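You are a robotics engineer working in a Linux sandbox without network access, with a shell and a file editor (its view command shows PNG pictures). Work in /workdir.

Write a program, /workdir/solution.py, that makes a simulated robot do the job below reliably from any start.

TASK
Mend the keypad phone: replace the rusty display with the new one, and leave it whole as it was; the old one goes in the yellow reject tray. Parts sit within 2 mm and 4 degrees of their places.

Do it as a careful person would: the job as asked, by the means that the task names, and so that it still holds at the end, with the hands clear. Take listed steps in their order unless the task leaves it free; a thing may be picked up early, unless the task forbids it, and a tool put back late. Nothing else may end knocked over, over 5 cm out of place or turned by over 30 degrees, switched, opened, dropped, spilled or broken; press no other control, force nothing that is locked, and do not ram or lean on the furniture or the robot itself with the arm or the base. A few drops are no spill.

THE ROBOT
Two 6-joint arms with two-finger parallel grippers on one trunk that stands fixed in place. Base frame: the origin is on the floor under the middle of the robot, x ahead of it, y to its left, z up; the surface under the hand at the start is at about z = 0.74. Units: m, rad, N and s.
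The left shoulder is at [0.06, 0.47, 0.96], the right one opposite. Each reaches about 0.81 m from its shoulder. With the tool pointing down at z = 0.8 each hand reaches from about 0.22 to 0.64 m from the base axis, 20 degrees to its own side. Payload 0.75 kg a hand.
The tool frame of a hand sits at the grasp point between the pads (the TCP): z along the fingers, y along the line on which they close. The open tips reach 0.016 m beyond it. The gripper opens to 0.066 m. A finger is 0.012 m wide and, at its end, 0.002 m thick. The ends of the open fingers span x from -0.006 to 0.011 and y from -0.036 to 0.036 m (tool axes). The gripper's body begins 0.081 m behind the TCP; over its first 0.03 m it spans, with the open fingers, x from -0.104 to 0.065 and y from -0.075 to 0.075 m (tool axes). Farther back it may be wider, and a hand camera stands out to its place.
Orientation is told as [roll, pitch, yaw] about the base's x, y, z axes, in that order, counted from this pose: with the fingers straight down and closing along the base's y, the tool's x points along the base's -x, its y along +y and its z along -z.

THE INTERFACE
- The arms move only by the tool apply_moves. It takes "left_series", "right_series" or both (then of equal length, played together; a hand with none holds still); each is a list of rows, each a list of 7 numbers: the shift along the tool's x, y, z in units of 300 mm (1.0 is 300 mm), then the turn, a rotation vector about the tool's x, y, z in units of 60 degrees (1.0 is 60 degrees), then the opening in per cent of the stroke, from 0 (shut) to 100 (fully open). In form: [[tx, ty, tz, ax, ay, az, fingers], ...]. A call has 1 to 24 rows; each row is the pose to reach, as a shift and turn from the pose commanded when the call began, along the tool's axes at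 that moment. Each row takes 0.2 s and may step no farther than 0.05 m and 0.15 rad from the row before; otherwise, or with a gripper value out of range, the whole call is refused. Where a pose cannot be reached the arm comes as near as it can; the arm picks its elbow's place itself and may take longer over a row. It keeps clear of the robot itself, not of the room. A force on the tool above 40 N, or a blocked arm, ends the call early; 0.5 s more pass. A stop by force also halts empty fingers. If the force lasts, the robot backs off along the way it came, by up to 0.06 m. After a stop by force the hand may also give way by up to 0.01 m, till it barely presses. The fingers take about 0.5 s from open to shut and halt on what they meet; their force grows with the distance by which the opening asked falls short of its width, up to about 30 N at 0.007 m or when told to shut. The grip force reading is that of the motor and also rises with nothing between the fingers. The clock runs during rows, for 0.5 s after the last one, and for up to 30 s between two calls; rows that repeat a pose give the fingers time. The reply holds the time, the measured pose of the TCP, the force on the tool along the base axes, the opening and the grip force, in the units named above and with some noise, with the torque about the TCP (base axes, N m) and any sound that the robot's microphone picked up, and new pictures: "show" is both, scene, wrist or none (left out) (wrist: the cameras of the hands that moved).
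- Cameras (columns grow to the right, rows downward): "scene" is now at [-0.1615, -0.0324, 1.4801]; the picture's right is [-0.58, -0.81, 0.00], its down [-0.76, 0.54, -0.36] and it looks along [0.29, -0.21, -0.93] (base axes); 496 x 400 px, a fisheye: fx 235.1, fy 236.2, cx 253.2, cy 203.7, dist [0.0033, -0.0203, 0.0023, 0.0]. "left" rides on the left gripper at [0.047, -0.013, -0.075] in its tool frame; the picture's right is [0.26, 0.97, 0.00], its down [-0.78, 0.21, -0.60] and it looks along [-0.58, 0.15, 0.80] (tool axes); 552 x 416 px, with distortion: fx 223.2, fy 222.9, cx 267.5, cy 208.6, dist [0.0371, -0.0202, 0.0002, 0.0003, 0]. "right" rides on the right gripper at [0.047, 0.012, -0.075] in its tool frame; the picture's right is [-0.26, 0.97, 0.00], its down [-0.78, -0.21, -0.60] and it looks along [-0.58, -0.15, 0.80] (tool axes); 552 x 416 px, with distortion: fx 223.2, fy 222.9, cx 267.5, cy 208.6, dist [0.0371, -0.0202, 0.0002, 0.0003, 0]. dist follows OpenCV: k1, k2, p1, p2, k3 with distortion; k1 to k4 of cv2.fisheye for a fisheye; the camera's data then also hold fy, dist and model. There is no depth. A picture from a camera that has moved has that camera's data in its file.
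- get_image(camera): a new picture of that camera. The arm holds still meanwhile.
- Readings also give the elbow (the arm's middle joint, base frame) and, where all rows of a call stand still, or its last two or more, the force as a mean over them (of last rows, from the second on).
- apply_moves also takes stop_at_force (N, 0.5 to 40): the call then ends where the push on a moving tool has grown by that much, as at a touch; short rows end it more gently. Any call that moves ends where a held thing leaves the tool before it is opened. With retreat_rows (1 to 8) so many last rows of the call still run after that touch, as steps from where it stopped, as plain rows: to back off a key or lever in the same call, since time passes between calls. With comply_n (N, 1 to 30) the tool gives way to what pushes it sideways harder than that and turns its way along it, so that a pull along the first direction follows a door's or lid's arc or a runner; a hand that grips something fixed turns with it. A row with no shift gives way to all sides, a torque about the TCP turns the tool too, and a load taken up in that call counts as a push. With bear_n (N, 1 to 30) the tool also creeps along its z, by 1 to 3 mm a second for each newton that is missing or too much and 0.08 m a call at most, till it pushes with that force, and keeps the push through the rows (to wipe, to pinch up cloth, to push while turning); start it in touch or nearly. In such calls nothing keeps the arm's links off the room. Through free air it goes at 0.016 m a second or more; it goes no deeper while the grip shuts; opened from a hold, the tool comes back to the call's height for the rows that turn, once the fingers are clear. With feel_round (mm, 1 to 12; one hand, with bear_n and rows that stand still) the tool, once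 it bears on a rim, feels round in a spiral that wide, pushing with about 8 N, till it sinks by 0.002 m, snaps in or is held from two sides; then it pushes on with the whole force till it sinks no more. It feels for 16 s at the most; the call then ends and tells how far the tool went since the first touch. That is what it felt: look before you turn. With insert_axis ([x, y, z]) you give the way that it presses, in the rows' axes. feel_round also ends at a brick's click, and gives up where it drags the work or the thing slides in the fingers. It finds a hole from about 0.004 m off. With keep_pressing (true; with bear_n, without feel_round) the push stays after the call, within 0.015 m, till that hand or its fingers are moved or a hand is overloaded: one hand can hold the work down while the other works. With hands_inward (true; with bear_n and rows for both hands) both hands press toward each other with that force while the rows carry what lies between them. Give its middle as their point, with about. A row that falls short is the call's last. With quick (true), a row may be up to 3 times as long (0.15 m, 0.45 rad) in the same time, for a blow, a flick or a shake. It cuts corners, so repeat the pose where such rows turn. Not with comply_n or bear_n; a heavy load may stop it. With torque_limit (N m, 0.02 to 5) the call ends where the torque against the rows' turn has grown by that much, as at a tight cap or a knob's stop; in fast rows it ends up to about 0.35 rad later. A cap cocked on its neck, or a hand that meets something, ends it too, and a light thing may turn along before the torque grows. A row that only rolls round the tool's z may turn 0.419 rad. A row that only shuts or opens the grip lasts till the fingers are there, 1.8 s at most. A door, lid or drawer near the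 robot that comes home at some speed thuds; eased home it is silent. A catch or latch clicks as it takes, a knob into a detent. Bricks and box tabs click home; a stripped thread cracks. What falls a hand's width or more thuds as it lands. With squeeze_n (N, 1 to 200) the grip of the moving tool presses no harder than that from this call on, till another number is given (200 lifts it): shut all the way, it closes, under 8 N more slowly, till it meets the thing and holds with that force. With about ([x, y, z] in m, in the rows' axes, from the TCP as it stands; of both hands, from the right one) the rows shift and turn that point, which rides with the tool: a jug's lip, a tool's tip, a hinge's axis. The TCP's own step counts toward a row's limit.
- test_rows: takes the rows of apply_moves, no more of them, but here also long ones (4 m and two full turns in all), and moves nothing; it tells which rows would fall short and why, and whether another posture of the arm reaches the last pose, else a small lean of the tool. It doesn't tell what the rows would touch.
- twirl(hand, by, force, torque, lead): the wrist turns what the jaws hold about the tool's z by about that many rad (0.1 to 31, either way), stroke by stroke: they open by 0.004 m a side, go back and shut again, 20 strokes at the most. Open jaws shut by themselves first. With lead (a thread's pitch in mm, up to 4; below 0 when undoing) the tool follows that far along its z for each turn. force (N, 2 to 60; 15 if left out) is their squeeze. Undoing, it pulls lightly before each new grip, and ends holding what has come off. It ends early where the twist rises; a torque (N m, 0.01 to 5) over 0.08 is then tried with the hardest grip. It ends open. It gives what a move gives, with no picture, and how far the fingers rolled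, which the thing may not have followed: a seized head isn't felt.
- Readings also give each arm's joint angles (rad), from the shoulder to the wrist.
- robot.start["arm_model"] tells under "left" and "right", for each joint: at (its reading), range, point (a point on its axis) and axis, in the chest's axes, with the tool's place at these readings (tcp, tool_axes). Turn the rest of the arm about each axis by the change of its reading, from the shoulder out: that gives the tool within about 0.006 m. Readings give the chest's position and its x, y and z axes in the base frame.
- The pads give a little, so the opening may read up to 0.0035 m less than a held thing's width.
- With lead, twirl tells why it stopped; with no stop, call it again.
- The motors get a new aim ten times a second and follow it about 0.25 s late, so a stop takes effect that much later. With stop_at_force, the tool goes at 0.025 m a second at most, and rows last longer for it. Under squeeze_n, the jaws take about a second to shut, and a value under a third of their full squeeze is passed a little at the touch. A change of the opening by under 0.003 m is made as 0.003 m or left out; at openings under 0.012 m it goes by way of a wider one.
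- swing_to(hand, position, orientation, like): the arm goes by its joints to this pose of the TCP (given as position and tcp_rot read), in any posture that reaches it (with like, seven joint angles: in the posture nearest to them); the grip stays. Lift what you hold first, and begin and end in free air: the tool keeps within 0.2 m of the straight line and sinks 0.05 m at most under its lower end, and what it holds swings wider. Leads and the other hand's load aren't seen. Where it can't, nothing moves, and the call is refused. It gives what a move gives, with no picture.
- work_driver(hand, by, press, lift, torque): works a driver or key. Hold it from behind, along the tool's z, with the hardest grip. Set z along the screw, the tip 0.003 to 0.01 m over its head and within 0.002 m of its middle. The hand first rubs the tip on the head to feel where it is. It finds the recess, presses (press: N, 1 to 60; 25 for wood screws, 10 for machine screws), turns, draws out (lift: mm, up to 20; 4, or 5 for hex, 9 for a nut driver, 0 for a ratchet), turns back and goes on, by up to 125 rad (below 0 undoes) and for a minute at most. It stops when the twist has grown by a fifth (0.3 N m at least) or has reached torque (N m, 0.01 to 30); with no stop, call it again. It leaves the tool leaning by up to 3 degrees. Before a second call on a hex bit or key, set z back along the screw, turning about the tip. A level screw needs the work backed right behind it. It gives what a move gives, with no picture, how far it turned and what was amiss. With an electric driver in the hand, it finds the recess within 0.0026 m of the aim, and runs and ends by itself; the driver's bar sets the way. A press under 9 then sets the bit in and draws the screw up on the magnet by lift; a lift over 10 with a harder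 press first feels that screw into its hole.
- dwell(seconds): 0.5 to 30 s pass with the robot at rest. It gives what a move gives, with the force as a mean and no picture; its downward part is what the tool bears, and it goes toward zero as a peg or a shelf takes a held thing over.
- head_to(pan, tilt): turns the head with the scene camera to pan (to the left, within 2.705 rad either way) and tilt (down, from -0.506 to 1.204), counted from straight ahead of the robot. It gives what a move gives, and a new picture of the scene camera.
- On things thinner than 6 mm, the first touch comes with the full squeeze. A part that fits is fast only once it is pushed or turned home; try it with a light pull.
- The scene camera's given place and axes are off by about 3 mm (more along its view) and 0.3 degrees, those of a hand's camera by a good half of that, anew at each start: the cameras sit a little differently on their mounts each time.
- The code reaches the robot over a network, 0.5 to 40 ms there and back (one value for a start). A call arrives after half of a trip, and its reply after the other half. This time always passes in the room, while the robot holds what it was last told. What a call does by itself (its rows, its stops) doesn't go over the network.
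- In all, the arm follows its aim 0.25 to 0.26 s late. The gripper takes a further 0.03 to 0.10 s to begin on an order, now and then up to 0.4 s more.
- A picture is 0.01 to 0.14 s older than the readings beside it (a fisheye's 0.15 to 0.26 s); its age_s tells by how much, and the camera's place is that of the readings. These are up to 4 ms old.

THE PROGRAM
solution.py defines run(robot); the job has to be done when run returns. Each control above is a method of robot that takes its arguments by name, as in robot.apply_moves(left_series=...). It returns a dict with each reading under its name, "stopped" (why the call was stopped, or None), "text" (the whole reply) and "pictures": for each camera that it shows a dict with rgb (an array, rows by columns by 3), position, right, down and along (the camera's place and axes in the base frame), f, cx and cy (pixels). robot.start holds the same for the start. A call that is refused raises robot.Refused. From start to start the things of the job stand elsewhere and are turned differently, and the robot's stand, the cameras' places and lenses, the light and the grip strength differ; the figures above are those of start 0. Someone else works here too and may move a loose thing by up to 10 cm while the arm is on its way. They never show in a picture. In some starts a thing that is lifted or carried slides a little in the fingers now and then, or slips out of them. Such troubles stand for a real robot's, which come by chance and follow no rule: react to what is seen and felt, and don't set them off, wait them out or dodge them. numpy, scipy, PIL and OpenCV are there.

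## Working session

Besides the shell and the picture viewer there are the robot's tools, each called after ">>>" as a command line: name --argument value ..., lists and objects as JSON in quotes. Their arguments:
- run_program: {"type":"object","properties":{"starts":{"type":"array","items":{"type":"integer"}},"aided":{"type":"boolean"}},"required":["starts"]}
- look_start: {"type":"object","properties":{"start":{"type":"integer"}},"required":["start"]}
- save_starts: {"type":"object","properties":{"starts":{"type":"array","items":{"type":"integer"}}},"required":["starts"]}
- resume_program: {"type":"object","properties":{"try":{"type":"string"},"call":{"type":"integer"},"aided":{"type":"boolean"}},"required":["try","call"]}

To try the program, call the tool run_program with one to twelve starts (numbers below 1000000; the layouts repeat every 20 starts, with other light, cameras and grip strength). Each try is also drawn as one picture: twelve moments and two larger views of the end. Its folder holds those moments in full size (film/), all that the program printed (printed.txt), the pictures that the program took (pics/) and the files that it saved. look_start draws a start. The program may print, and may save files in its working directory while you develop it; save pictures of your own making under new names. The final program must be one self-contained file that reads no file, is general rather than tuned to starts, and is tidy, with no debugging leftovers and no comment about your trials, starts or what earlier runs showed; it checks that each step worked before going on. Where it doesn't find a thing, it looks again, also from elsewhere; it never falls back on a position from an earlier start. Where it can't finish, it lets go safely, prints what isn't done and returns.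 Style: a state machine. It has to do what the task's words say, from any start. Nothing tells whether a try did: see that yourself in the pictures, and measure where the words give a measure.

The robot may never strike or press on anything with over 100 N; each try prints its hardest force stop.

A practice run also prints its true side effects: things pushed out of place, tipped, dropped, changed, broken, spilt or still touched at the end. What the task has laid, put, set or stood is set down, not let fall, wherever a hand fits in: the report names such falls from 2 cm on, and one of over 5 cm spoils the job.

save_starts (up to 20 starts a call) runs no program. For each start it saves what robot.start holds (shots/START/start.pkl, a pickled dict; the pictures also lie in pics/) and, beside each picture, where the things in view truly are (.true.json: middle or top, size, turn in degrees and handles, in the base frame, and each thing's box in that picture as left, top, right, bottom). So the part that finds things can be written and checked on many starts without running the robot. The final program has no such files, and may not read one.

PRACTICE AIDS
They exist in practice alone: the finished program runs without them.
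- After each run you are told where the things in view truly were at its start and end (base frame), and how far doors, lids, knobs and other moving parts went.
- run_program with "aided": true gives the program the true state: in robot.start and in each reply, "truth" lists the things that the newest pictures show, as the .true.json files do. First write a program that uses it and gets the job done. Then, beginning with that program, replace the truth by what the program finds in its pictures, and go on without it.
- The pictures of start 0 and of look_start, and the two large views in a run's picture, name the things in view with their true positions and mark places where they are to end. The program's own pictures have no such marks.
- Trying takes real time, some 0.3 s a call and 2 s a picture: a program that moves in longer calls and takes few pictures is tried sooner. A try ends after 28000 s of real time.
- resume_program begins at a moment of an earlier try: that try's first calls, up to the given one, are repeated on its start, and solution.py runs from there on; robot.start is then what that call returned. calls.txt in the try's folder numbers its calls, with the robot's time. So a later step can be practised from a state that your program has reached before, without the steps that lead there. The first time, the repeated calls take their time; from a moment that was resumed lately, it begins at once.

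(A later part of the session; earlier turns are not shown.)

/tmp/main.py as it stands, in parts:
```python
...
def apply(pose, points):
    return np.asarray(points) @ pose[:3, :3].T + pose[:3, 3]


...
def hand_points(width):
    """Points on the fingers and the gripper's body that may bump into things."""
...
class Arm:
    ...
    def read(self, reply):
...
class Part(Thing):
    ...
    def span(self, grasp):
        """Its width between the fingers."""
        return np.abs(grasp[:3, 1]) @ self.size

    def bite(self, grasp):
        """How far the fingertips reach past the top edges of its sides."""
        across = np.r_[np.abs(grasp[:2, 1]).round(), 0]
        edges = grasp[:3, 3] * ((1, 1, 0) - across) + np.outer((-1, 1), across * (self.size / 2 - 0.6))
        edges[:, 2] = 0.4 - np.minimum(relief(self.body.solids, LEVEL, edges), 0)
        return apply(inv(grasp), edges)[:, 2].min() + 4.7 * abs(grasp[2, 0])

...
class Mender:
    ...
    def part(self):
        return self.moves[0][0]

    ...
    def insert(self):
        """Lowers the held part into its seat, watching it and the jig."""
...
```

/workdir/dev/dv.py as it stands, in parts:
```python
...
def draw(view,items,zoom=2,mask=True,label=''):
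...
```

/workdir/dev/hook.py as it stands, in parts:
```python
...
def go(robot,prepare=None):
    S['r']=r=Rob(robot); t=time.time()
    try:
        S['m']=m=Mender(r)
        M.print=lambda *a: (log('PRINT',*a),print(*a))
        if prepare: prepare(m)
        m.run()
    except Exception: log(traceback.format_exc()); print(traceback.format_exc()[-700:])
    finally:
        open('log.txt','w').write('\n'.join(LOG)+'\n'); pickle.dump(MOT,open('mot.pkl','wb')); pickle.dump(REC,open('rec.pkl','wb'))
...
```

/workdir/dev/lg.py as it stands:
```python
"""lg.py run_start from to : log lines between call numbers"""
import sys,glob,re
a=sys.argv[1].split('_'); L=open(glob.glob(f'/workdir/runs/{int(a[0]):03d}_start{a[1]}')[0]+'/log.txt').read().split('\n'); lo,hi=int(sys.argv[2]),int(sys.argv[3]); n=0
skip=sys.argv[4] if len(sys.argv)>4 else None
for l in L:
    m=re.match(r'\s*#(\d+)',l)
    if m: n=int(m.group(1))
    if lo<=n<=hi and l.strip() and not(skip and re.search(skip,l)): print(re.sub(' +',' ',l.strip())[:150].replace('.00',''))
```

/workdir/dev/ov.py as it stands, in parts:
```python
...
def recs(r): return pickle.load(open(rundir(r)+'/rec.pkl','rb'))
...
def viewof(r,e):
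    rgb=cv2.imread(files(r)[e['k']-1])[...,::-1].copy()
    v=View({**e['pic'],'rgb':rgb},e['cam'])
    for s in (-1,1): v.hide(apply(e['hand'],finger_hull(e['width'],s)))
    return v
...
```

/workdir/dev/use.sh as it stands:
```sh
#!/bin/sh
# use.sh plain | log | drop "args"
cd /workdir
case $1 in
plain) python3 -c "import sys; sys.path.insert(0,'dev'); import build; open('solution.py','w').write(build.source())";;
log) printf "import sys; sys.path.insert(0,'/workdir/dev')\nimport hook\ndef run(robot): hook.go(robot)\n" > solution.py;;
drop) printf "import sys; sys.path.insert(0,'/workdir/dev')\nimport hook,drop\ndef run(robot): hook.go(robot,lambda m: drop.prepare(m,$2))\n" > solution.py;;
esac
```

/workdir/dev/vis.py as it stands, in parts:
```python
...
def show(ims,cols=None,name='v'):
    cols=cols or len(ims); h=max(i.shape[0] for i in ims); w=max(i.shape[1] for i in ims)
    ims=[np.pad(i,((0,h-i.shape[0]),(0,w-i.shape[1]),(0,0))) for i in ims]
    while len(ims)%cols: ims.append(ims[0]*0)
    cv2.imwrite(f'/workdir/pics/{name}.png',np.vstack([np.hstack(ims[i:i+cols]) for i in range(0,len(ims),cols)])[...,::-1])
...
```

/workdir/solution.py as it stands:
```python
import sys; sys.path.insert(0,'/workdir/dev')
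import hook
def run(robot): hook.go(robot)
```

```bash
cd /workdir; cat > /tmp/corr.py <<'E'
import sys,glob,re,collections,numpy as np
num=lambda s:[float(x) for x in re.findall(r'-?\d+\.?\d*',s)]
D=collections.defaultdict(list)
for d in sorted(glob.glob('/workdir/runs/0[23]*')):
    try: L=open(d+'/log.txt').read().split('\n')
    except: continue
    P={}; ing=False
    for l in L:
        s=l.strip()
        if '== ' in s and s.split()[3:]: part=' '.join(s.split('>')[0].split()[3:])
        m=re.match(r'seen (.*) pick (\[.*?\])',s)
        if m: P.setdefault(m.group(1).split()[-1],num(m.group(2)))
        if s=='-- glide': ing=True; ms=[]; continue
        if ing and s.startswith('miss'): ms.append(num(s))
        if ing and s.startswith('--'):
            ing=False; k=part.split()[-1]
            if 'release' in s and k in P: D[k].append(P[k][:2]+ms[-1][:2]+[int(d.split('/')[-1][:3])])
np.set_printoptions(precision=2,suppress=True,linewidth=200)
for k,v in D.items():
    v=np.array(v); print(k,len(v),'pick sd',v[:,:2].std(0),'end sd',v[:,2:4].std(0),'diff',(v[:,2:4]-v[:,:2]).mean(0),(v[:,2:4]-v[:,:2]).std(0))
print(np.array(D['board']).T)
E
python3 /tmp/corr.py; python3 dev/lg.py 33_49 188 208 | cut -c1-120;  python3 dev/lg.py 33_51 180 215 'rusty display ok' | cut -c1-120
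```

```text
display 32 pick sd [0.18 0.05] end sd [0.35 0.29] diff [0.22 0.11] [0.27 0.29]
board 24 pick sd [0.4  0.26] end sd [0.36 0.24] diff [0.2  0.25] [0.31 0.32]
chassis 23 pick sd [0.21 0.27] end sd [0.18 0.26] diff [0.2  0.14] [0.25 0.38]
battery 21 pick sd [0.3  0.23] end sd [0.29 0.21] diff [-0.02  0.01] [0.28 0.29]
cover 20 pick sd [0.04 0.04] end sd [0.32 0.39] diff [0.06 0.06] [0.3  0.39]
[[ 0.36  0.01  0.53  0.31  0.66  0.36 -0.45 -0.1  -0.39  0.07  0.   -0.42 -0.03  0.36 -0.14 -0.87 -0.66 -0.51 -0.41 -0.45 -0.29 -0.53 -0.42 -0.56]
 [-0.3   0.28  0.04  0.16  0.01  0.35 -0.41 -0.5  -0.35 -0.33  0.31 -0.47 -0.04  0.32  0.07 -0.33 -0.04 -0.06 -0.06 -0.06  0.03 -0.19 -0.36 -0.37]
 [ 0.31  0.53  0.61  0.46  0.05  0.2   0.45  0.03  0.36  0.45  0.43 -0.23  0.36  0.17 -0.32 -0.74 -0.2  -0.42 -0.24 -0.27 -0.16 -0.29 -0.02 -0.25]
 [ 0.33  0.15  0.24 -0.31 -0.46  0.1   0.33 -0.07 -0.29  0.33  0.36 -0.05  0.33  0.29  0.36  0.33  0.36  0.31  0.27  0.23  0.46  0.1   0.03 -0.14]
 [23.   23.   24.   24.   24.   25.   25.   25.   25.   25.   28.   29.   30.   30.   33.   33.   33.   33.   33.   33.   33.   33.   33.   33.  ]]
#189 new display ok 1/187/0.9 n4 [492.54 17.98 758.23 | 8 3 257] T[493 17] z755 y15 t0
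plan right 0.40 [454.22 -213.37 769 | -0 0 -8]
open 45.0 -> 44.7 [466.12 10.50 803.11 | 38 -296 254] f [-1.9 -1.7 -0.4]
move [0.70 0.84 2.73 | 8 1 -0] f [-1.6 -2.1 0.1]
#192 new display ok 1/187/0.9 n1 [492.30 18.82 758.49 | 9 4 258] T[493 17] z755 y15 t0
move [-0.66 0.08 0.23 | 5 1 0] f [0.1 0.8 1.6]
#194 new display ok 1/187/0.9 n1 [491.80 18.67 758.69 | 10 2 260] T[493 17] z755 y15 t0
move [1.36 1.84 2.50 | 6 -4 -3] f [-1.1 -1.4 1. ]
#196 new display ok 1/187/0.9 n1 [491.79 18.95 758.76 | 10 2 260] T[493 17] z755 y15 t0
steer [-0.61 -0.92 0.08 | -1 1 -3] f [ 1.8 2.6 -1.4]
#198 new display ok 1/187/0.9 n1 [492 18.73 758.69 | 10 3 260] T[493 17] z755 y15 t0
open 0 -> 36.7 [491.32 18.38 764.17 | 60 -394 254] f [-1.6 -2.2 -0.2]
#200 new display ok 1/137/0.9 n8 [492.10 18.02 762.57 | -62 -8 259] T[493 17] z757 y15 t4
-- lift
move [0.61 1.58 5.85 | 9 -4 -0] f [ 0.7 1.7 -1.5]
move [0.55 0.78 1.52 | 5 -2 -4] f [-1.1 -3.5 1.2]
#202 == insert new display > jig
move [-0.61 -1.69 -0.80 | -2 -0 -1] f [ 2.4 2.5 -1.5]
move [-0.24 -0.17 0.56 | 3 1 -0] f [ 2.7 1.9 -1.7]
-- hover
#205 new display ok 0.99/137/0.9 n1 [454.34 -213.81 788.87 | -2 -1 -9] T[ 458 -213] z787 y-1 t1
#205 jig ok 1/135/0.9 n1 [431.56 -210.11 740.56 | 13 6 1] T[ 435 -210] z766 y0 t0
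miss [1.48 -3.07 19.49 | -15 -7 -9]
move [-0.23 -0.35 0.11 | -1 2 1] f [ 0.5 -0.1 1.7]
#207 new display ok 0.96/137/0.9 n1 [453.01 -211.22 775.32 | 11 9 4] T[ 457 -211] z774 y0 t0
#207 jig ok 0.98/176/0.9 n1 [431.45 -210.24 740.65 | 14 7 1] T[ 435 -210] z766 y0 t0
miss [0.32 -0.53 5.83 | -3 2 2]
-- glide
#208 new display ok 0.96/137/0.9 n1 [453.01 -211.22 775.30 | 10 10 4] T[ 457 -211] z774 y0 t0
#208 jig ok 0.98/176/0.9 n1 [431.45 -210.23 740.66 | 14 7 1] T[ 435 -210] z766 y0 t0
miss [0.32 -0.54 5.79 | -3 3 2]
steer [-0.47 0.32 -0.11 | 0 3 -2] f [-1.2 -0.3 0.7]
#181 == lay rusty display > reject tray
move [0.66 0.77 0.75 | 3 -2 -0] f [ 1.2 1.6 -1.8]
move [-0.10 0.67 0.06 | 0 1 1] f [-2.6 -5.8 -0.6]
#184 reject tray ok 1/67/0.9 n2 [306.91 81.97 740.10 | 5 -6 41] T[305 80] z740 y3 t0
-- touch_down
move [0.06 -0.50 2.42 | 3 -6 -3] f [-1.7 -4.3 1. ]
steer [0.05 -0.52 -0.59 | 0 -4 -3] f [-1.3 -3.9 1.6]
steer [0.28 -0.19 0.02 | 2 -6 -3] f [-2. -4.4 1.4]
steer [-1.12 -0.40 -0.88 | 2 -6 -3] f [ 1.4 2.5 -0.4]
steer [-0.72 -0.81 -0.98 | 2 -6 -3] f [0. 0.7 0.2]
steer [0.33 0.07 0.46 | 7 -8 -3] f [-1. -0.7 1.1]
steer [1.06 1.33 1.49 | 10 -9 -3] f [-2.6 -5.1 2.3]
steer [1.16 1.44 2.99 | 10 -9 -3] f [-1. -2.9 5.4]
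-- release
open 45000000000001 -> 45.0 [307.81 82.79 745.99 | 55 43 -1561] f [-0.6 0.2 -0.9]
move [1.03 2.51 4.93 | 11 -6 0] f [ 2.7 6.2 -2.5]
#194 == look rusty display > reject tray
move [-4.80 -11.25 -5.30 | -10 4 -3] f [ 0.9 3.3 -1.7]
move [0.39 0.03 -0.11 | 3 -2 -8] f [-2.3 2.2 0.3]
move [-0.02 -0.55 -0.02 | -3 -1 3] f [0.4 0. 0.9]
move [0.46 -0.51 0.08 | -1 -1 4] f [ 1.8 -3.1 -1.6]
square left [308.81 75.79 742.76 | 33 -47 -1550] -> [308.32 75.80 742.76 | 33 -47 -1557] trim [ 11. -2. 6. -28. -9. 19.]
#202 reject tray ok 1/94/0.9 n1 [307.32 72.43 738.90 | 12 -42 48] T[305 80] z740 y3 t0
#202 == look new display > jig
move [-0.46 0.39 -0.02 | -2 -1 -7] f [-0.8 0.3 -2.2]
move [0.24 -0.05 0.33 | 1 -3 -4] f [-3.7 4.6 -0.2]
#207 new display ok 0.99/187/0.9 n3 [462.25 6.53 755.66 | 25 -50 -520] T[459 13] z755 y-31 t0
level left [-3.39 -0.73 0 | -12 54 -1] trim [ -7. 33. -66. 22. 55. -7.]
#207 == pick new display > jig
move [-1.40 1.24 -0.22 | -3 -1 -1] f [ 0.7 -0.9 -1.1]
move [0.35 -0.71 0.28 | -3 -5 -3] f [-3. 5.2 0. ]
move [-0.51 0.24 -0.85 | 0 1 2] f [-0.4 0.7 0.9]
#213 new display ok 1/187/0.9 n4 [458.64 5.75 754.22 | -5 2 -519] T[459 13] z755 y-31 t0
level left [0.16 0.21 0 | 4 -3 -0] trim [ -5. 35. -69. 16. 58. -4.]
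plan left 0.15 relay [274 -24 740 | 0 0 0]
open 45000000000001 -> 45.0 [442.64 15.26 801.85 | -18 -94 -519] f [-1.1 1.7 -0.4]
move [0.85 -0.25 1.05 | -2 -0 2] f [-3.3 5.1 0.4]
```

```bash
cd /workdir; python3 - <<'E'
import sys; sys.path.insert(0,'/workdir/dev')
from ov import *
ims=[]
for r in ('33_40','33_47'):
    R=recs(r); es=[e for e in R if e['state']=='insert' and e['name']=='board']; e=es[-1]; j=[x for x in R if x['n']==e['n'] and x['name']=='jig'][-1]
    v=viewof(r,e); im=draw(v,[(j['body'],j['pose'],j['blockers']),(e['body'],e['pose'],[])],2,mask=False); ims.append(np.ascontiguousarray(im[0:600,130:830]))
    print(np.sqrt(np.diag(j['cov'])),np.sqrt(np.diag(e['cov'])))
show(ims,2)
E
```

```text
[0.29 0.07 0.15 0.   0.   0.  ] [0.07 0.05 0.12 0.   0.   0.  ]
[0.29 0.07 0.14 0.   0.   0.  ] [0.07 0.05 0.12 0.   0.   0.  ]
```

View /workdir/pics/v.png

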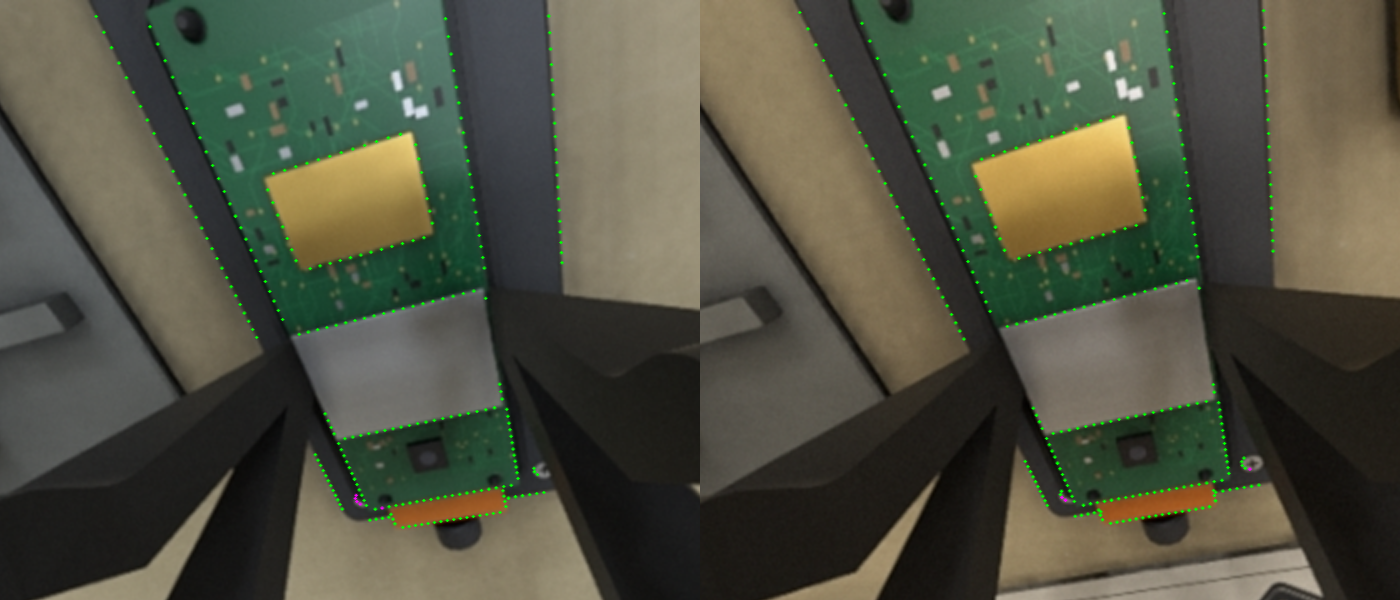

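```bash
cd /workdir; cat > dev/e.py <<'E'
def sub(f,*pairs):
    import glob
    p=glob.glob(f'/workdir/src/{f}_*.py')[0]; s=open(p).read()
    for a,b in zip(pairs[::2],pairs[1::2]):
        assert s.count(a)==1,(f,s.count(a),a[:80]); s=s.replace(a,b)
    open(p,'w').write(s)
E
python3 - <<'E'
import sys; sys.path.insert(0,'dev')
from e import sub
sub('f',"hold=(6, -1.8),\n                 play=6, guide=4.5, slot=(-6, 95))]","hold=(-1, -1.8),\n                 play=6, guide=4.5, slot=(0, 95))]",
"""        return self.insert if part.bite(inv(self.grip)) > 1 else self.put_aside
""","""        return self.insert if part.well_held(inv(self.grip)) else self.put_aside
""")
sub('e',"""    def makeshifts(self, pose):""","""    def well_held(self, grasp):
        \"\"\"Whether the fingers reach far enough down to hold it, yet let it sink into its seat.\"\"\"
        lowest = apply(grasp, hand_points(self.span(grasp)))[:, 2].min()
        return self.bite(grasp) > 1 and lowest > self.hold[1] - 2.2

    def makeshifts(self, pose):""")
E
sed -i "s/M.print=lambda \*a: (log('PRINT',\*a),print(\*a))/M.print=lambda *a: log('PRINT',*a)/" dev/hook.py; dev/use.sh drop "seed=2"
```

```text
(no output)
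```

>>> run_program --starts '[9,12,14,17,18,19]' --aided true

```text
start 9: the program ran to its end; ended at 485 s after 399 calls; force stops 0; side effects: none; picture: runs/034_start9/film.png
truly, at the start (base frame, m): new display middle [0.493, 0.017, 0.757], turned -75.0 degrees; front shell middle [0.435, -0.21, 0.771], turned -90.0 degrees; battery cover middle [0.435, -0.21, 0.778], turned -90.0 degrees; rejects top [0.355, -0.02, 0.744], turned -87.0 degrees; yellow reject tray middle [0.355, -0.02, 0.751], turned -87.0 degrees; parts board middle [0.405, -0.41, 0.747], turned -90.0 degrees; parts board middle [0.493, 0.017, 0.747], turned -74.0 degrees; leaflet middle [0.673, -0.197, 0.873], turned -91.0 degrees; yellow lead middle [0.339, 0.275, 0.742]; orange keypad phone middle [0.596, 0.228, 0.772], turned -90.0 degrees; brown pin plug middle [0.485, 0.372, 0.744], turned -90.0 degrees; purple phone middle [0.617, 0.316, 0.772], turned -90.0 degrees
truly, at the end (base frame, m): new display middle [0.493, 0.017, 0.757], turned -75.0 degrees; phone board middle [0.456, -0.119, 0.742], turned -89.0 degrees; blue battery middle [0.406, -0.439, 0.758], turned -90.0 degrees; front shell middle [0.435, -0.21, 0.771], turned -90.0 degrees; inner chassis middle [0.406, -0.382, 0.76], turned -91.0 degrees; battery cover middle [0.406, -0.501, 0.763], turned -90.0 degrees; rusty display middle [0.456, -0.21, 0.771], turned -90.0 degrees; rejects top [0.355, -0.02, 0.744], turned -87.0 degrees; parts board middle [0.406, -0.417, 0.747], turned -90.0 degrees; yellow lead middle [0.339, 0.275, 0.742]; yellow small plug middle [0.481, 0.254, 0.744], turned -90.0 degrees; green phone middle [0.614, 0.404, 0.772], turned -90.0 degrees; purple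 phone middle [0.617, 0.316, 0.772], turned -90.0 degrees; orange keypad phone middle [0.596, 0.228, 0.772], turned -90.0 degrees; leaflet middle [0.673, -0.197, 0.873], turned -91.0 degrees; yellow reject tray middle [0.355, -0.02, 0.751], turned -87.0 degrees

start 12: the program ran to its end; ended at 1971 s after 910 calls; force stops 0; side effects: keypad phone leaflet is still touched; picture: runs/034_start12/film.png
truly, at the start (base frame, m): new display middle [0.426, 0.072, 0.757], turned -83.0 degrees; front shell middle [0.385, -0.11, 0.771], turned -90.0 degrees; battery cover middle [0.385, -0.11, 0.778], turned -90.0 degrees; rejects top [0.305, 0.08, 0.744], turned -87.0 degrees; yellow reject tray middle [0.305, 0.08, 0.751], turned -87.0 degrees; parts board middle [0.426, 0.072, 0.747], turned -82.0 degrees; parts board middle [0.355, -0.31, 0.747], turned -90.0 degrees; leaflet middle [0.652, -0.067, 0.873], turned -79.0 degrees; yellow small plug middle [0.431, 0.354, 0.744], turned -90.0 degrees; orange keypad phone middle [0.546, 0.328, 0.772], turned -90.0 degrees; yellow lead middle [0.289, 0.375, 0.742]; yellow wide plug middle [0.431, 0.396, 0.744], turned -90.0 degrees
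truly, at the end (base frame, m): phone board middle [0.355, -0.214, 0.757], turned -90.0 degrees; blue battery middle [0.354, -0.339, 0.758], turned -91.0 degrees; front shell middle [0.385, -0.11, 0.771], turned -90.0 degrees; inner chassis middle [0.354, -0.283, 0.76], turned -90.0 degrees; battery cover middle [0.353, -0.4, 0.763], turned -90.0 degrees; rusty display middle [0.305, 0.084, 0.746], turned -179.0 degrees; rejects top [0.305, 0.08, 0.744], turned -87.0 degrees; leaflet middle [0.7, -0.044, 0.873], turned -74.0 degrees; yellow lead middle [0.289, 0.375, 0.742]; orange keypad phone middle [0.546, 0.328, 0.772], turned -90.0 degrees; purple phone middle [0.567, 0.416, 0.772], turned -90.0 degrees; green phone middle [0.564, 0.504, 0.772], turned -90.0 degrees; parts board middle [0.354, -0.318, 0.747], turned -90.0 degrees; earpieces box middle [0.75, -0.536, 0.807], turned -103.0 degrees; earpieces box middle [0.75, -0.53, 0.762], turned -96.0 degrees; parts board middle [0.426, 0.072, 0.747], turned -82.0 degrees

start 14: the program ran to its end; ended at 558 s after 488 calls; force stops 0; side effects: none; picture: runs/034_start14/film.png
truly, at the start (base frame, m): new display middle [0.431, 0.076, 0.757], turned -97.0 degrees; front shell middle [0.385, -0.11, 0.771], turned -90.0 degrees; battery cover middle [0.385, -0.11, 0.778], turned -90.0 degrees; rejects top [0.305, 0.08, 0.744], turned -87.0 degrees; yellow reject tray middle [0.305, 0.08, 0.751], turned -87.0 degrees; parts board middle [0.431, 0.076, 0.747], turned -96.0 degrees; parts board middle [0.355, -0.31, 0.747], turned -90.0 degrees; leaflet middle [0.643, -0.088, 0.873], turned -95.0 degrees; yellow small plug middle [0.431, 0.354, 0.744], turned -90.0 degrees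; orange keypad phone middle [0.546, 0.328, 0.772], turned -90.0 degrees; yellow lead middle [0.289, 0.375, 0.742]; yellow wide plug middle [0.431, 0.396, 0.744], turned -90.0 degrees
truly, at the end (base frame, m): new display middle [0.431, 0.076, 0.757], turned -97.0 degrees; phone board middle [0.356, -0.222, 0.757], turned -90.0 degrees; blue battery middle [0.354, -0.332, 0.758], turned -90.0 degrees; front shell middle [0.385, -0.11, 0.771], turned -90.0 degrees; inner chassis middle [0.356, -0.279, 0.76], turned -90.0 degrees; battery cover middle [0.353, -0.397, 0.763], turned -91.0 degrees; rusty display middle [0.322, 0.084, 0.746], turned -10.0 degrees; rejects top [0.305, 0.08, 0.744], turned -87.0 degrees; parts board middle [0.355, -0.317, 0.747], turned -90.0 degrees; yellow lead middle [0.289, 0.375, 0.742]; orange keypad phone middle [0.546, 0.328, 0.772], turned -90.0 degrees; purple phone middle [0.567, 0.416, 0.772], turned -90.0 degrees; green phone middle [0.564, 0.504, 0.772], turned -90.0 degrees; yellow reject tray middle [0.305, 0.08, 0.751], turned -87.0 degrees; parts board middle [0.431, 0.076, 0.747], turned -96.0 degrees

start 17: the program ran to its end; ended at 1258 s after 1117 calls; force stops 0; side effects: none; picture: runs/034_start17/film.png
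truly, at the start (base frame, m): new display middle [0.474, 0.046, 0.757], turned -89.0 degrees; front shell middle [0.435, -0.06, 0.771], turned -90.0 degrees; battery cover middle [0.435, -0.06, 0.778], turned -90.0 degrees; rejects top [0.355, 0.13, 0.744], turned -87.0 degrees; parts board middle [0.405, -0.26, 0.747], turned -90.0 degrees; yellow reject tray middle [0.355, 0.13, 0.751], turned -87.0 degrees; parts board middle [0.474, 0.046, 0.747], turned -88.0 degrees; leaflet middle [0.701, -0.035, 0.873], turned -84.0 degrees
truly, at the end (base frame, m): blue battery middle [0.419, -0.06, 0.781], turned -90.0 degrees; front shell middle [0.435, -0.06, 0.771], turned -90.0 degrees; inner chassis middle [0.435, -0.06, 0.777], turned -90.0 degrees; battery cover middle [0.435, -0.06, 0.778], turned -90.0 degrees; rusty display middle [0.357, 0.129, 0.746], turned -87.0 degrees; rejects top [0.355, 0.13, 0.744], turned -87.0 degrees; yellow lead middle [0.339, 0.425, 0.742]; parts board middle [0.403, -0.28, 0.747], turned -89.0 degrees; yellow reject tray middle [0.355, 0.13, 0.751], turned -87.0 degrees; orange keypad phone middle [0.596, 0.378, 0.772], turned -90.0 degrees; purple phone middle [0.617, 0.466, 0.772], turned -90.0 degrees; green phone middle [0.614, 0.554, 0.772], turned -90.0 degrees

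start 18: the program ran to its end; ended at 1086 s after 1052 calls; force stops 0; side effects: none; picture: runs/034_start18/film.png
truly, at the start (base frame, m): new display middle [0.47, -0.003, 0.757], turned -91.0 degrees; front shell middle [0.385, -0.11, 0.771], turned -90.0 degrees; battery cover middle [0.385, -0.11, 0.778], turned -90.0 degrees; rejects top [0.305, 0.08, 0.744], turned -87.0 degrees; yellow reject tray middle [0.305, 0.08, 0.751], turned -87.0 degrees; parts board middle [0.355, -0.31, 0.747], turned -90.0 degrees; parts board middle [0.47, -0.003, 0.747], turned -90.0 degrees; yellow small plug middle [0.431, 0.354, 0.744], turned -90.0 degrees; yellow lead middle [0.289, 0.375, 0.742]; orange keypad phone middle [0.546, 0.328, 0.772], turned -90.0 degrees; yellow wide plug middle [0.431, 0.396, 0.744], turned -90.0 degrees; leaflet middle [0.672, -0.092, 0.873], turned -78.0 degrees
truly, at the end (base frame, m): blue battery middle [0.369, -0.11, 0.781], turned -90.0 degrees; front shell middle [0.385, -0.11, 0.771], turned -90.0 degrees; inner chassis middle [0.385, -0.11, 0.777], turned -90.0 degrees; battery cover middle [0.385, -0.11, 0.778], turned -90.0 degrees; rusty display middle [0.308, 0.085, 0.746], turned -86.0 degrees; rejects top [0.302, 0.087, 0.744], turned -86.0 degrees; yellow lead middle [0.289, 0.375, 0.742]; parts board middle [0.347, -0.319, 0.747], turned -90.0 degrees; orange keypad phone middle [0.546, 0.328, 0.772], turned -90.0 degrees; purple phone middle [0.567, 0.416, 0.772], turned -90.0 degrees; green phone middle [0.564, 0.504, 0.772], turned -90.0 degrees; yellow reject tray middle [0.302, 0.087, 0.751], turned -86.0 degrees

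start 19: the program ran to its end; ended at 1327 s after 1311 calls; force stops 0; side effects: none; picture: runs/034_start19/film.png
truly, at the start (base frame, m): new display middle [0.478, 0.092, 0.757], turned -130.0 degrees; front shell middle [0.385, -0.11, 0.771], turned -90.0 degrees; battery cover middle [0.385, -0.11, 0.778], turned -90.0 degrees; rejects top [0.305, 0.08, 0.744], turned -87.0 degrees; parts board middle [0.355, -0.31, 0.747], turned -90.0 degrees; yellow reject tray middle [0.305, 0.08, 0.751], turned -87.0 degrees; parts board middle [0.478, 0.092, 0.747], turned -129.0 degrees; leaflet middle [0.688, -0.134, 0.873], turned -84.0 degrees; yellow small plug middle [0.431, 0.354, 0.744], turned -90.0 degrees; yellow lead middle [0.289, 0.375, 0.742]; orange keypad phone middle [0.546, 0.328, 0.772], turned -90.0 degrees; yellow wide plug middle [0.43, 0.396, 0.744], turned -90.0 degrees
truly, at the end (base frame, m): new display middle [0.406, -0.118, 0.771], turned -89.0 degrees; phone board middle [0.385, -0.118, 0.774], turned -89.0 degrees; blue battery middle [0.356, -0.346, 0.758], turned -90.0 degrees; front shell middle [0.385, -0.118, 0.771], turned -89.0 degrees; inner chassis middle [0.385, -0.109, 0.778], turned -90.0 degrees; battery cover middle [0.356, -0.406, 0.763], turned -89.0 degrees; rusty display middle [0.309, 0.079, 0.746], turned -86.0 degrees; rejects top [0.306, 0.079, 0.744], turned -87.0 degrees; yellow lead middle [0.289, 0.375, 0.742]; parts board middle [0.356, -0.326, 0.747], turned -89.0 degrees; yellow small plug middle [0.431, 0.354, 0.744], turned -90.0 degrees; orange keypad phone middle [0.546, 0.328, 0.772], turned -90.0 degrees; purple phone middle [0.567, 0.416, 0.772], turned -90.0 degrees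; green phone middle [0.564, 0.504, 0.772], turned -90.0 degrees; yellow reject tray middle [0.306, 0.079, 0.751], turned -87.0 degrees; parts board middle [0.477, 0.091, 0.747], turned -128.0 degrees
```

```bash
cd /workdir; python3 dev/sm.py 34
```

```text
034_9  cov:L<SLIP>#39L bat:L[d-192 t0 z15]L cha:L[d-6 t6 z30]L boa:L[d-85 t34 z0]S<fingers did not close on it>#216NSTLL<fingers do not get round it>#348<fingers do not get round it>#362SL END#396 !!!!!!!
034_12  cov:L[d-57 t13 z0]NL bat:L[d-7 t4 z38]L cha:L[d-29 t151 z-4^]STLL boa:L[d-61 t1 z6]SL rus:L[d19 t4 z29]L new:LI[d42 t90 z0 NO]<new display is not to be seen>#536<new display is not to be seen>#607<new display is not to be seen>#676<new display is not to be seen>#745<new display is not to be seen>#810<new display is not to be seen>#877<row 1 steps farther than a row can>#904<row 1 steps farther than a row can>#905<row 1 steps farther than a row can>#906<row 1 steps farther than a row can>#907<row 1 steps farther than a row can>#908<row 1 steps farther than a row can> END#909 <row 1 steps farther than a row can>!!!!!
034_14  cov:L[d-201 t0 z15]L bat:L[d-22 t169 z0^]STLL cha:L[d-47 t1 z6]SL boa:L[d-6 t0 z37]L rus:L[d54 t12 z0]SLL<reject tray is not where it was>#416L<reject tray is not where it was>#422L<reject tray is not where it was>#428L<reject tray is not where it was>#434L<reject tray is not where it was>#440L<reject tray is not where it was>#446L<reject tray is not where it was>#452L<reject tray is not where it was>#458L<reject tray is not where it was>#464L<reject tray is not where it was>#470L<reject tray is not where it was> END#476 !!!!!!
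034_17  cov:L[d-87 t18 z0]SL bat:L[d-26 t167 z0^]STLL cha:L[d-62 t1 z6]L boa:L[d-67 t0 z0]NL rus:L[d45 t10 z0]SLL new:LI[d23 t11 z0]SLIg boa:I[d-14 t3 z33]Ig cha:I[d-40 t41 z0^]NIgP bat:I[d-75 t0 z0]SLIg cov:I[d-41 t162 z0^]STLIgP END#1114 
034_18  cov:L[d-142 t0 z15]L bat:L[d-69 t2 z6]L cha:L[d-114 t0 z15]L boa:L[d-37 t14 z0]NSL<rails is not where it was>#251LL rus:L[d43 t17 z0]SLL new:I[d15 t10 z29]SLIg boa:I[d-11 t2 z33]Ig cha:SLI[d-62 t1 z6]NIgP bat:I[d-24 t167 z0^]STLIg cov:I[d-200 t0 z15]IgP END#1049 
034_19  cov:L[d-33 t149 z0]STLL bat:L[d-66 t12 z0]SL cha:L[d-72 t20 z0]NSL boa:L[d-43 t12 z0]NSL rus:L[d22 t9 z0]SLL new:L<SLIP>#496SLI[d61 t0 z0]SLIg boa:I[d-70 t0 z0]NIg cha:I[d-50 t152 z-4^]S<fingers do not get round it>#787STLIgggIgggg<it does not sink into its seat>#1059LIgIggIgIg END#1308 !!!
```

```bash
cd /workdir; python3 dev/lg.py 34_12 468 536 'open|steer' | grep -v '^move \[-\?[0-2][. ]' | cut -c1-125 | head -50; python3 dev/lg.py 34_12 893 906 | cut -c1-150; python3 dev/ov.py x -p 34_12:476 34_12:479 34_14:416
```

```text
#470 new display NO 0/0 n0 T[364 -62] z740 y9 t90
#470 new display NO 0/0 n0 T[364 -62] z740 y9 t90
#474 new display NO 0/0 n0 T[364 -62] z740 y9 t90
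#474 new display NO 0/0 n0 T[364 -62] z740 y9 t90
#480 new display NO 0/0 n0 T[364 -62] z740 y9 t90
#480 new display NO 0/0 n0 T[364 -62] z740 y9 t90
#484 new display^ ok 0.74/76/0.5 n2 [536.62 326.90 770.91 | 27 17 -1556] T[364 -62] z740 y9 t90
#484 new display^ ok 0.74/76/0.5 n2 [536.62 326.90 770.91 | 27 17 -1556] T[364 -62] z740 y9 t90
#486 new display NO 0/0 n0 T[364 -62] z740 y9 t90
#486 new display NO 0/0 n0 T[364 -62] z740 y9 t90
#491 new display NO 0/0 n0
#491 new display NO 0/0 n0
#494 new display NO 0/0 n0 T[364 -62] z740 y9 t90
#494 new display NO 0/0 n0 T[364 -62] z740 y9 t90
#498 new display NO 0/0 n0 T[364 -62] z740 y9 t90
#498 new display NO 0/0 n0 T[364 -62] z740 y9 t90
#502 new display NO 0/0 n0 T[364 -62] z740 y9 t90
#502 new display NO 0/0 n0 T[364 -62] z740 y9 t90
#506 new display NO 0/0 n0 T[364 -62] z740 y9 t90
#506 new display NO 0/0 n0 T[364 -62] z740 y9 t90
#510 new display^ ok 0.82/76/0.7 n2 [517.74 329.15 769.56 | 45 26 1590] T[364 -62] z740 y9 t90
#510 new display^ ok 0.82/76/0.7 n2 [517.74 329.15 769.56 | 45 26 1590] T[364 -62] z740 y9 t90
#512 new display NO 0/0 n0 T[364 -62] z740 y9 t90
#512 new display NO 0/0 n0 T[364 -62] z740 y9 t90
#516 new display NO 0/0 n0
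#516 new display NO 0/0 n0
#518 new display NO 0/0 n0 T[364 -62] z740 y9 t90
#518 new display NO 0/0 n0 T[364 -62] z740 y9 t90
#522 new display NO 0/0 n0 T[364 -62] z740 y9 t90
#522 new display NO 0/0 n0 T[364 -62] z740 y9 t90
#526 new display NO 0/0 n0
#526 new display NO 0/0 n0
#530 new display^ ok 0.78/76/0.7 n3 [512.91 327.91 769.84 | 40 33 1588]
#530 new display^ ok 0.78/76/0.7 n3 [512.91 327.91 769.84 | 40 33 1588]
#532 new display NO 0/0 n0
#532 new display NO 0/0 n0
#536 new display NO 0/0 n0
#536 new display NO 0/0 n0
PRINT new display to jig: the new display is not to be seen
#536 == recover new display > jig
-- release
#894 new display NO 0/0 n0 T[364 -62] z740 y9 t90
#894 new display NO 0/0 n0 T[364 -62] z740 y9 t90
move [-0.25 0.51 0.30 | 3 -1 0] f [ 1.3 1.2 -2.1]
move [-0.89 -0.10 -0.22 | -2 2 -4] f [-4.8 1.9 -0.4]
#898 new display NO 0/0 n0 T[364 -62] z740 y9 t90
#898 new display NO 0/0 n0 T[364 -62] z740 y9 t90
move [0.54 -0.29 0.35 | -1 -2 -1] f [-0.4 1.2 -2.1]
move [1.58 0.14 6.94 | 7 -7 3] f [-7.3 -4.1 2.4]
move [7.57 10.93 41.47 | 32 -59 6] f [-17. -7.1 26.2]
#903 new display NO 0/0 n0
#903 new display NO 0/0 n0
PRINT new display to jig: row 1 steps farther than a row can; nothing moved
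#904 == recover new display > jig
-- release
PRINT new display to jig: row 1 steps farther than a row can; nothing moved
#905 == recover new display > jig
-- release
PRINT new display to jig: row 1 steps farther than a row can; nothing moved
#906 == recover new display > jig
-- release
PRINT new display to jig: row 1 steps farther than a row can; nothing moved
```

View /workdir/pics/v.png

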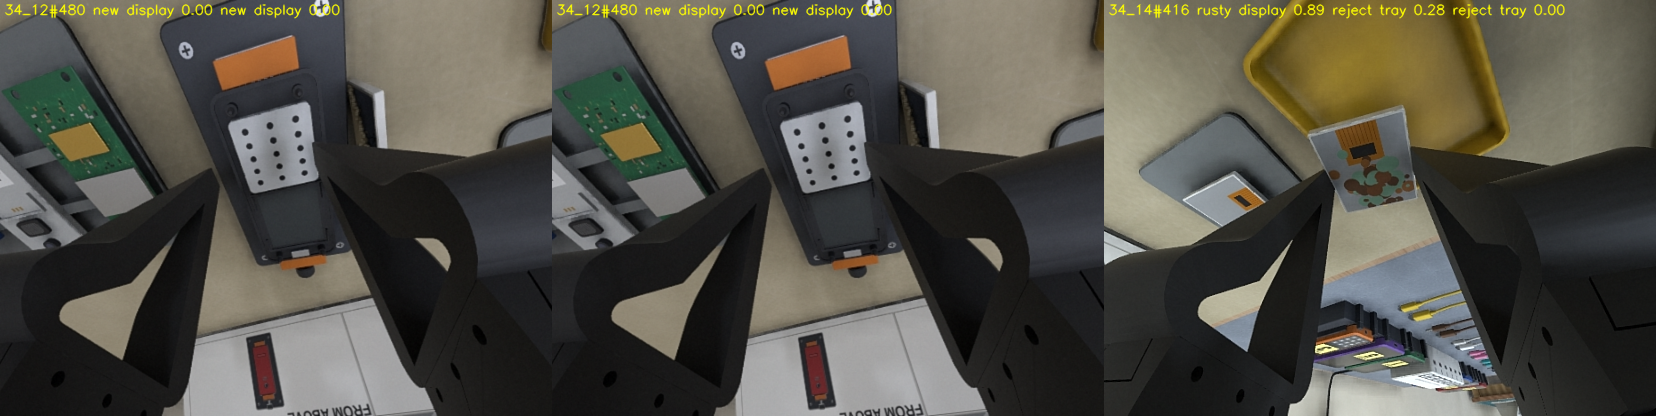

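```bash
cd /workdir; python3 dev/lg.py 34_14 345 418 'open|steer|^move|n1 ' | cut -c1-135; echo; python3 dev/lg.py 34_9 318 399 'open|^move|n1 ' | cut -c1-135 | head -50; python3 dev/ov.py x 34_9:326 34_9:348 34_9:395
```

```text
seen rusty display pick [-0.16 0.04 0.29 | 2 4 1] 0.96
-- lift
move [-0.49 -0.28 0.63 | -3 2 -4] f [ 0. -0.3 -2.2]
move [-0.98 -0.34 0.70 | -1 3 -4] f [ 2. 1.8 -1.8]
#352 == lay rusty display > reject tray
move [-0.02 -1.10 0.08 | -4 3 -4] f [ 2.7 1.9 -1.9]
move [-1.29 -0.86 0.34 | -0 -0 1] f [-2.2 -1.9 0.9]
DROP rusty display 54
PRINT rusty display to reject tray: let fall
#355 == recover rusty display > reject tray
-- release
move [0.17 0.10 0.64 | 2 -2 -5] f [ 0.4 0. -2.1]
#358 == look rusty display > reject tray
move [-0.80 -0.08 -0.55 | 0 -3 -3] f [-1.8 -3.4 0.5]
#360 rusty display ok 0.98/165/0.9 n6 [376.44 -50.35 741.28 | -198 -8 152] T[379 -56] z740 y8 t12
#360 == salvage rusty display > reject tray
grasps 15 1.6 b4.8 [0 9 -0.90 | -0 -0 -1571] 1.7 b4.8 [0 9 -0.90 | 0 0 1571]
#361 == rescue rusty display > reject tray
move [-1.90 0.37 0.04 | -1 3 0] f [-2.4 -3.5 0.1]
move [-1.03 0.03 -1.23 | 3 4 -2] f [-0.3 0. 1.4]
move [-0.92 -1.09 -1.25 | -4 -0 3] f [-2.3 -3.6 0.9]
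-- lift
move [-1.82 -1.32 -2.09 | -7 7 4] f [ 1.6 2.8 -2.3]
move [1.22 1.92 1.38 | 4 -6 -0] f [ 2.8 3.2 -2.1]
#383 == put_aside rusty display > reject tray
aside None [418 -12 740 | 0 0 0]
#383 == lay rusty display > reject tray
move [0.61 -0.06 0.66 | -2 -3 1] f [ 3.5 4.5 -1.8]
move [0.06 -0.65 0.27 | 3 5 -6] f [-2.1 -1.8 -0.2]
-- touch_down
move [-0.41 -0.69 -0.13 | 0 -1 -1] f [-0.1 -1.2 0.5]
-- release
move [2.17 2.68 3.18 | 11 -10 0] f [ 4.5 5.1 -1.8]
#396 == look rusty display > reject tray
move [0.34 -1.41 -0.74 | -3 1 1] f [ 4.5 5.8 -1.2]
#398 rusty display ok 0.98/187/0.9 n9 [419.22 -10.81 738.63 | 11 -3 1] T[424 -15] z740 y-1 t0
#398 == pick rusty display > reject tray
plan right 0.15 [317.48 88.02 744 | 0 0 1266]
move [0.75 -0.02 1.30 | 1 3 1] f [ 3.8 5.1 -1.2]
move [0.27 1 1.97 | 6 -1 1] f [-2. -2.5 1.4]
move [1.28 1.45 1.80 | 8 -1 1] f [-0.9 -1.9 1.5]
-- lift
move [0.60 1.71 1.14 | 2 -0 2] f [ 1.6 4.2 -1.7]
move [0.07 0.67 0.89 | 2 -0 0] f [ 3.5 4.6 -2. ]
#413 == lay rusty display > reject tray
move [0.23 0.65 1.47 | 4 -1 0] f [ 0.3 0.1 -2.3]
move [-0.93 1.43 -0.15 | 1 4 1] f [-4. -5.7 0.7]
#416 reject tray NO 0.28/53/0.1 n2 [317.71 84.33 736.45 | 3 1 70] T[305 80] z740 y3 t0
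#416 reject tray NO 0/0 n0 T[305 80] z740 y3 t0
PRINT rusty display to reject tray: the reject tray is not where it was
#416 == recover rusty display > reject tray
-- lift
move [0.71 2.16 3.42 | 1 -2 -1] f [ 2.1 2.2 -0.8]
move [-0.16 0.19 1.34 | 4 0 -0] f [ 3.1 7.8 -1.2]

-- lift
move [0.24 0.79 -1.72 | 5 0 1] f [ 0.9 -1.2 -2.8]
move [-1.12 2.28 -1.71 | 11 4 3] f [ 0.4 -1.6 -2.6]
#322 == lay board > rails
move [-1.18 -1.01 0.67 | -3 -0 -4] f [ 0.4 -0.4 -2.1]
move [-1.87 0.14 -0.14 | -4 0 2] f [-1.8 6. -0.5]
-- touch_down
move [1.38 -0.48 0.68 | 1 -2 -1] f [-2.3 3.2 0.5]
steer [1.07 0.22 0.18 | 1 -2 0] f [ 1.7 -1.1 0.1]
steer [0.77 -0.01 0.67 | -1 -2 0] f [ 0.8 -1.9 -0.3]
steer [-0.42 -0.14 0.36 | -3 -2 -2] f [ 0.3 -1. 0.2]
steer [-1.22 1.19 -2.43 | -1 -2 -2] f [ 0.8 -2. 1.9]
steer [-0.22 0.16 -0.44 | -3 -2 -3] f [-2.8 6. 0.5]
steer [-0.02 0.49 0.67 | -1 -2 -3] f [-1.7 4.6 -0.3]
steer [0.51 -0.44 1.86 | -3 -4 -3] f [-1.7 4.7 2.8]
steer [0.51 -0.54 3.36 | -3 -4 -2] f [-2. 4. 4.6]
-- release
move [0.82 -0.87 0.61 | 2 -1 0] f [ 0.3 -1.4 -1.1]
#335 == look board > rails
move [-0.20 1.30 0.36 | 0 0 -0] f [ 1. -1.7 -2. ]
move [-2.37 0.22 0.53 | -1 3 -3] f [-0.8 -2. 0.7]
#339 board ok 1/214/1.0 n6 [260.73 -74.45 741.43 | 15 -4 -1602] T[263 -72] z740 y269 t0
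#339 == pick board > rails
plan right 0.05 [401.71 -322.77 755.93 | 1 1 -16]
move [0.42 -0.65 -0.43 | -3 3 0] f [-0.3 0. 1.5]
move [0.67 -0.70 0.31 | 1 1 -2] f [0.6 0.4 0.3]
move [-0.81 -0.10 -0.48 | 1 2 3] f [ 0.2 -1.2 1.4]
steer [-0.81 0.19 2.70 | 3 0 11] f [-1.8 -3.7 11.2]
PRINT board to rails: the fingers do not get round it
#348 == recover board > rails
-- release
move [1.16 1.11 1.32 | 3 -5 2] f [ 1.2 1.8 -2.4]
#351 == look board > rails
move [0.93 1.63 2.26 | 4 -1 -2] f [ 1. 0.3 -0.9]
#353 board ok 1/214/1.0 n6 [260.20 -74.45 741.33 | 26 -12 -1602] T[263 -72] z740 y269 t0
#353 == pick board > rails
plan right 0.05 [401.71 -322.77 755.93 | 1 1 -16]
move [0.88 -0.62 -0.15 | 2 1 -0] f [-0.2 0. 1.9]
move [-0.92 -0.82 -0.99 | 0 -0 1] f [-0.5 -0.9 1.3]
move [-0.31 0.56 0.96 | -1 -3 0] f [-0.8 -2.2 1.5]
steer [1.19 1.97 3.46 | 21 -11 1] f [ 0.3 -0.3 14.7]
PRINT board to rails: the fingers do not get round it
#362 == recover board > rails
-- release
move [-0.01 -0.28 -0.24 | -5 0 -1] f [-0.4 1.1 -2.2]
#365 == look board > rails
move [-1.78 1.23 1.33 | 4 1 5] f [ 1.1 0.5 -2. ]
#367 board ok 1/214/1.0 n6 [260.43 -74.76 741.30 | 18 -4 -1602] T[263 -72] z740 y269 t0
#367 == salvage board > rails
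grasps 127 1.1 b3.4 [0 0 -0.30 | 0 0 3142] 1.3 b3.4 [6 -0 -0.30 | 0 0 3142]
```

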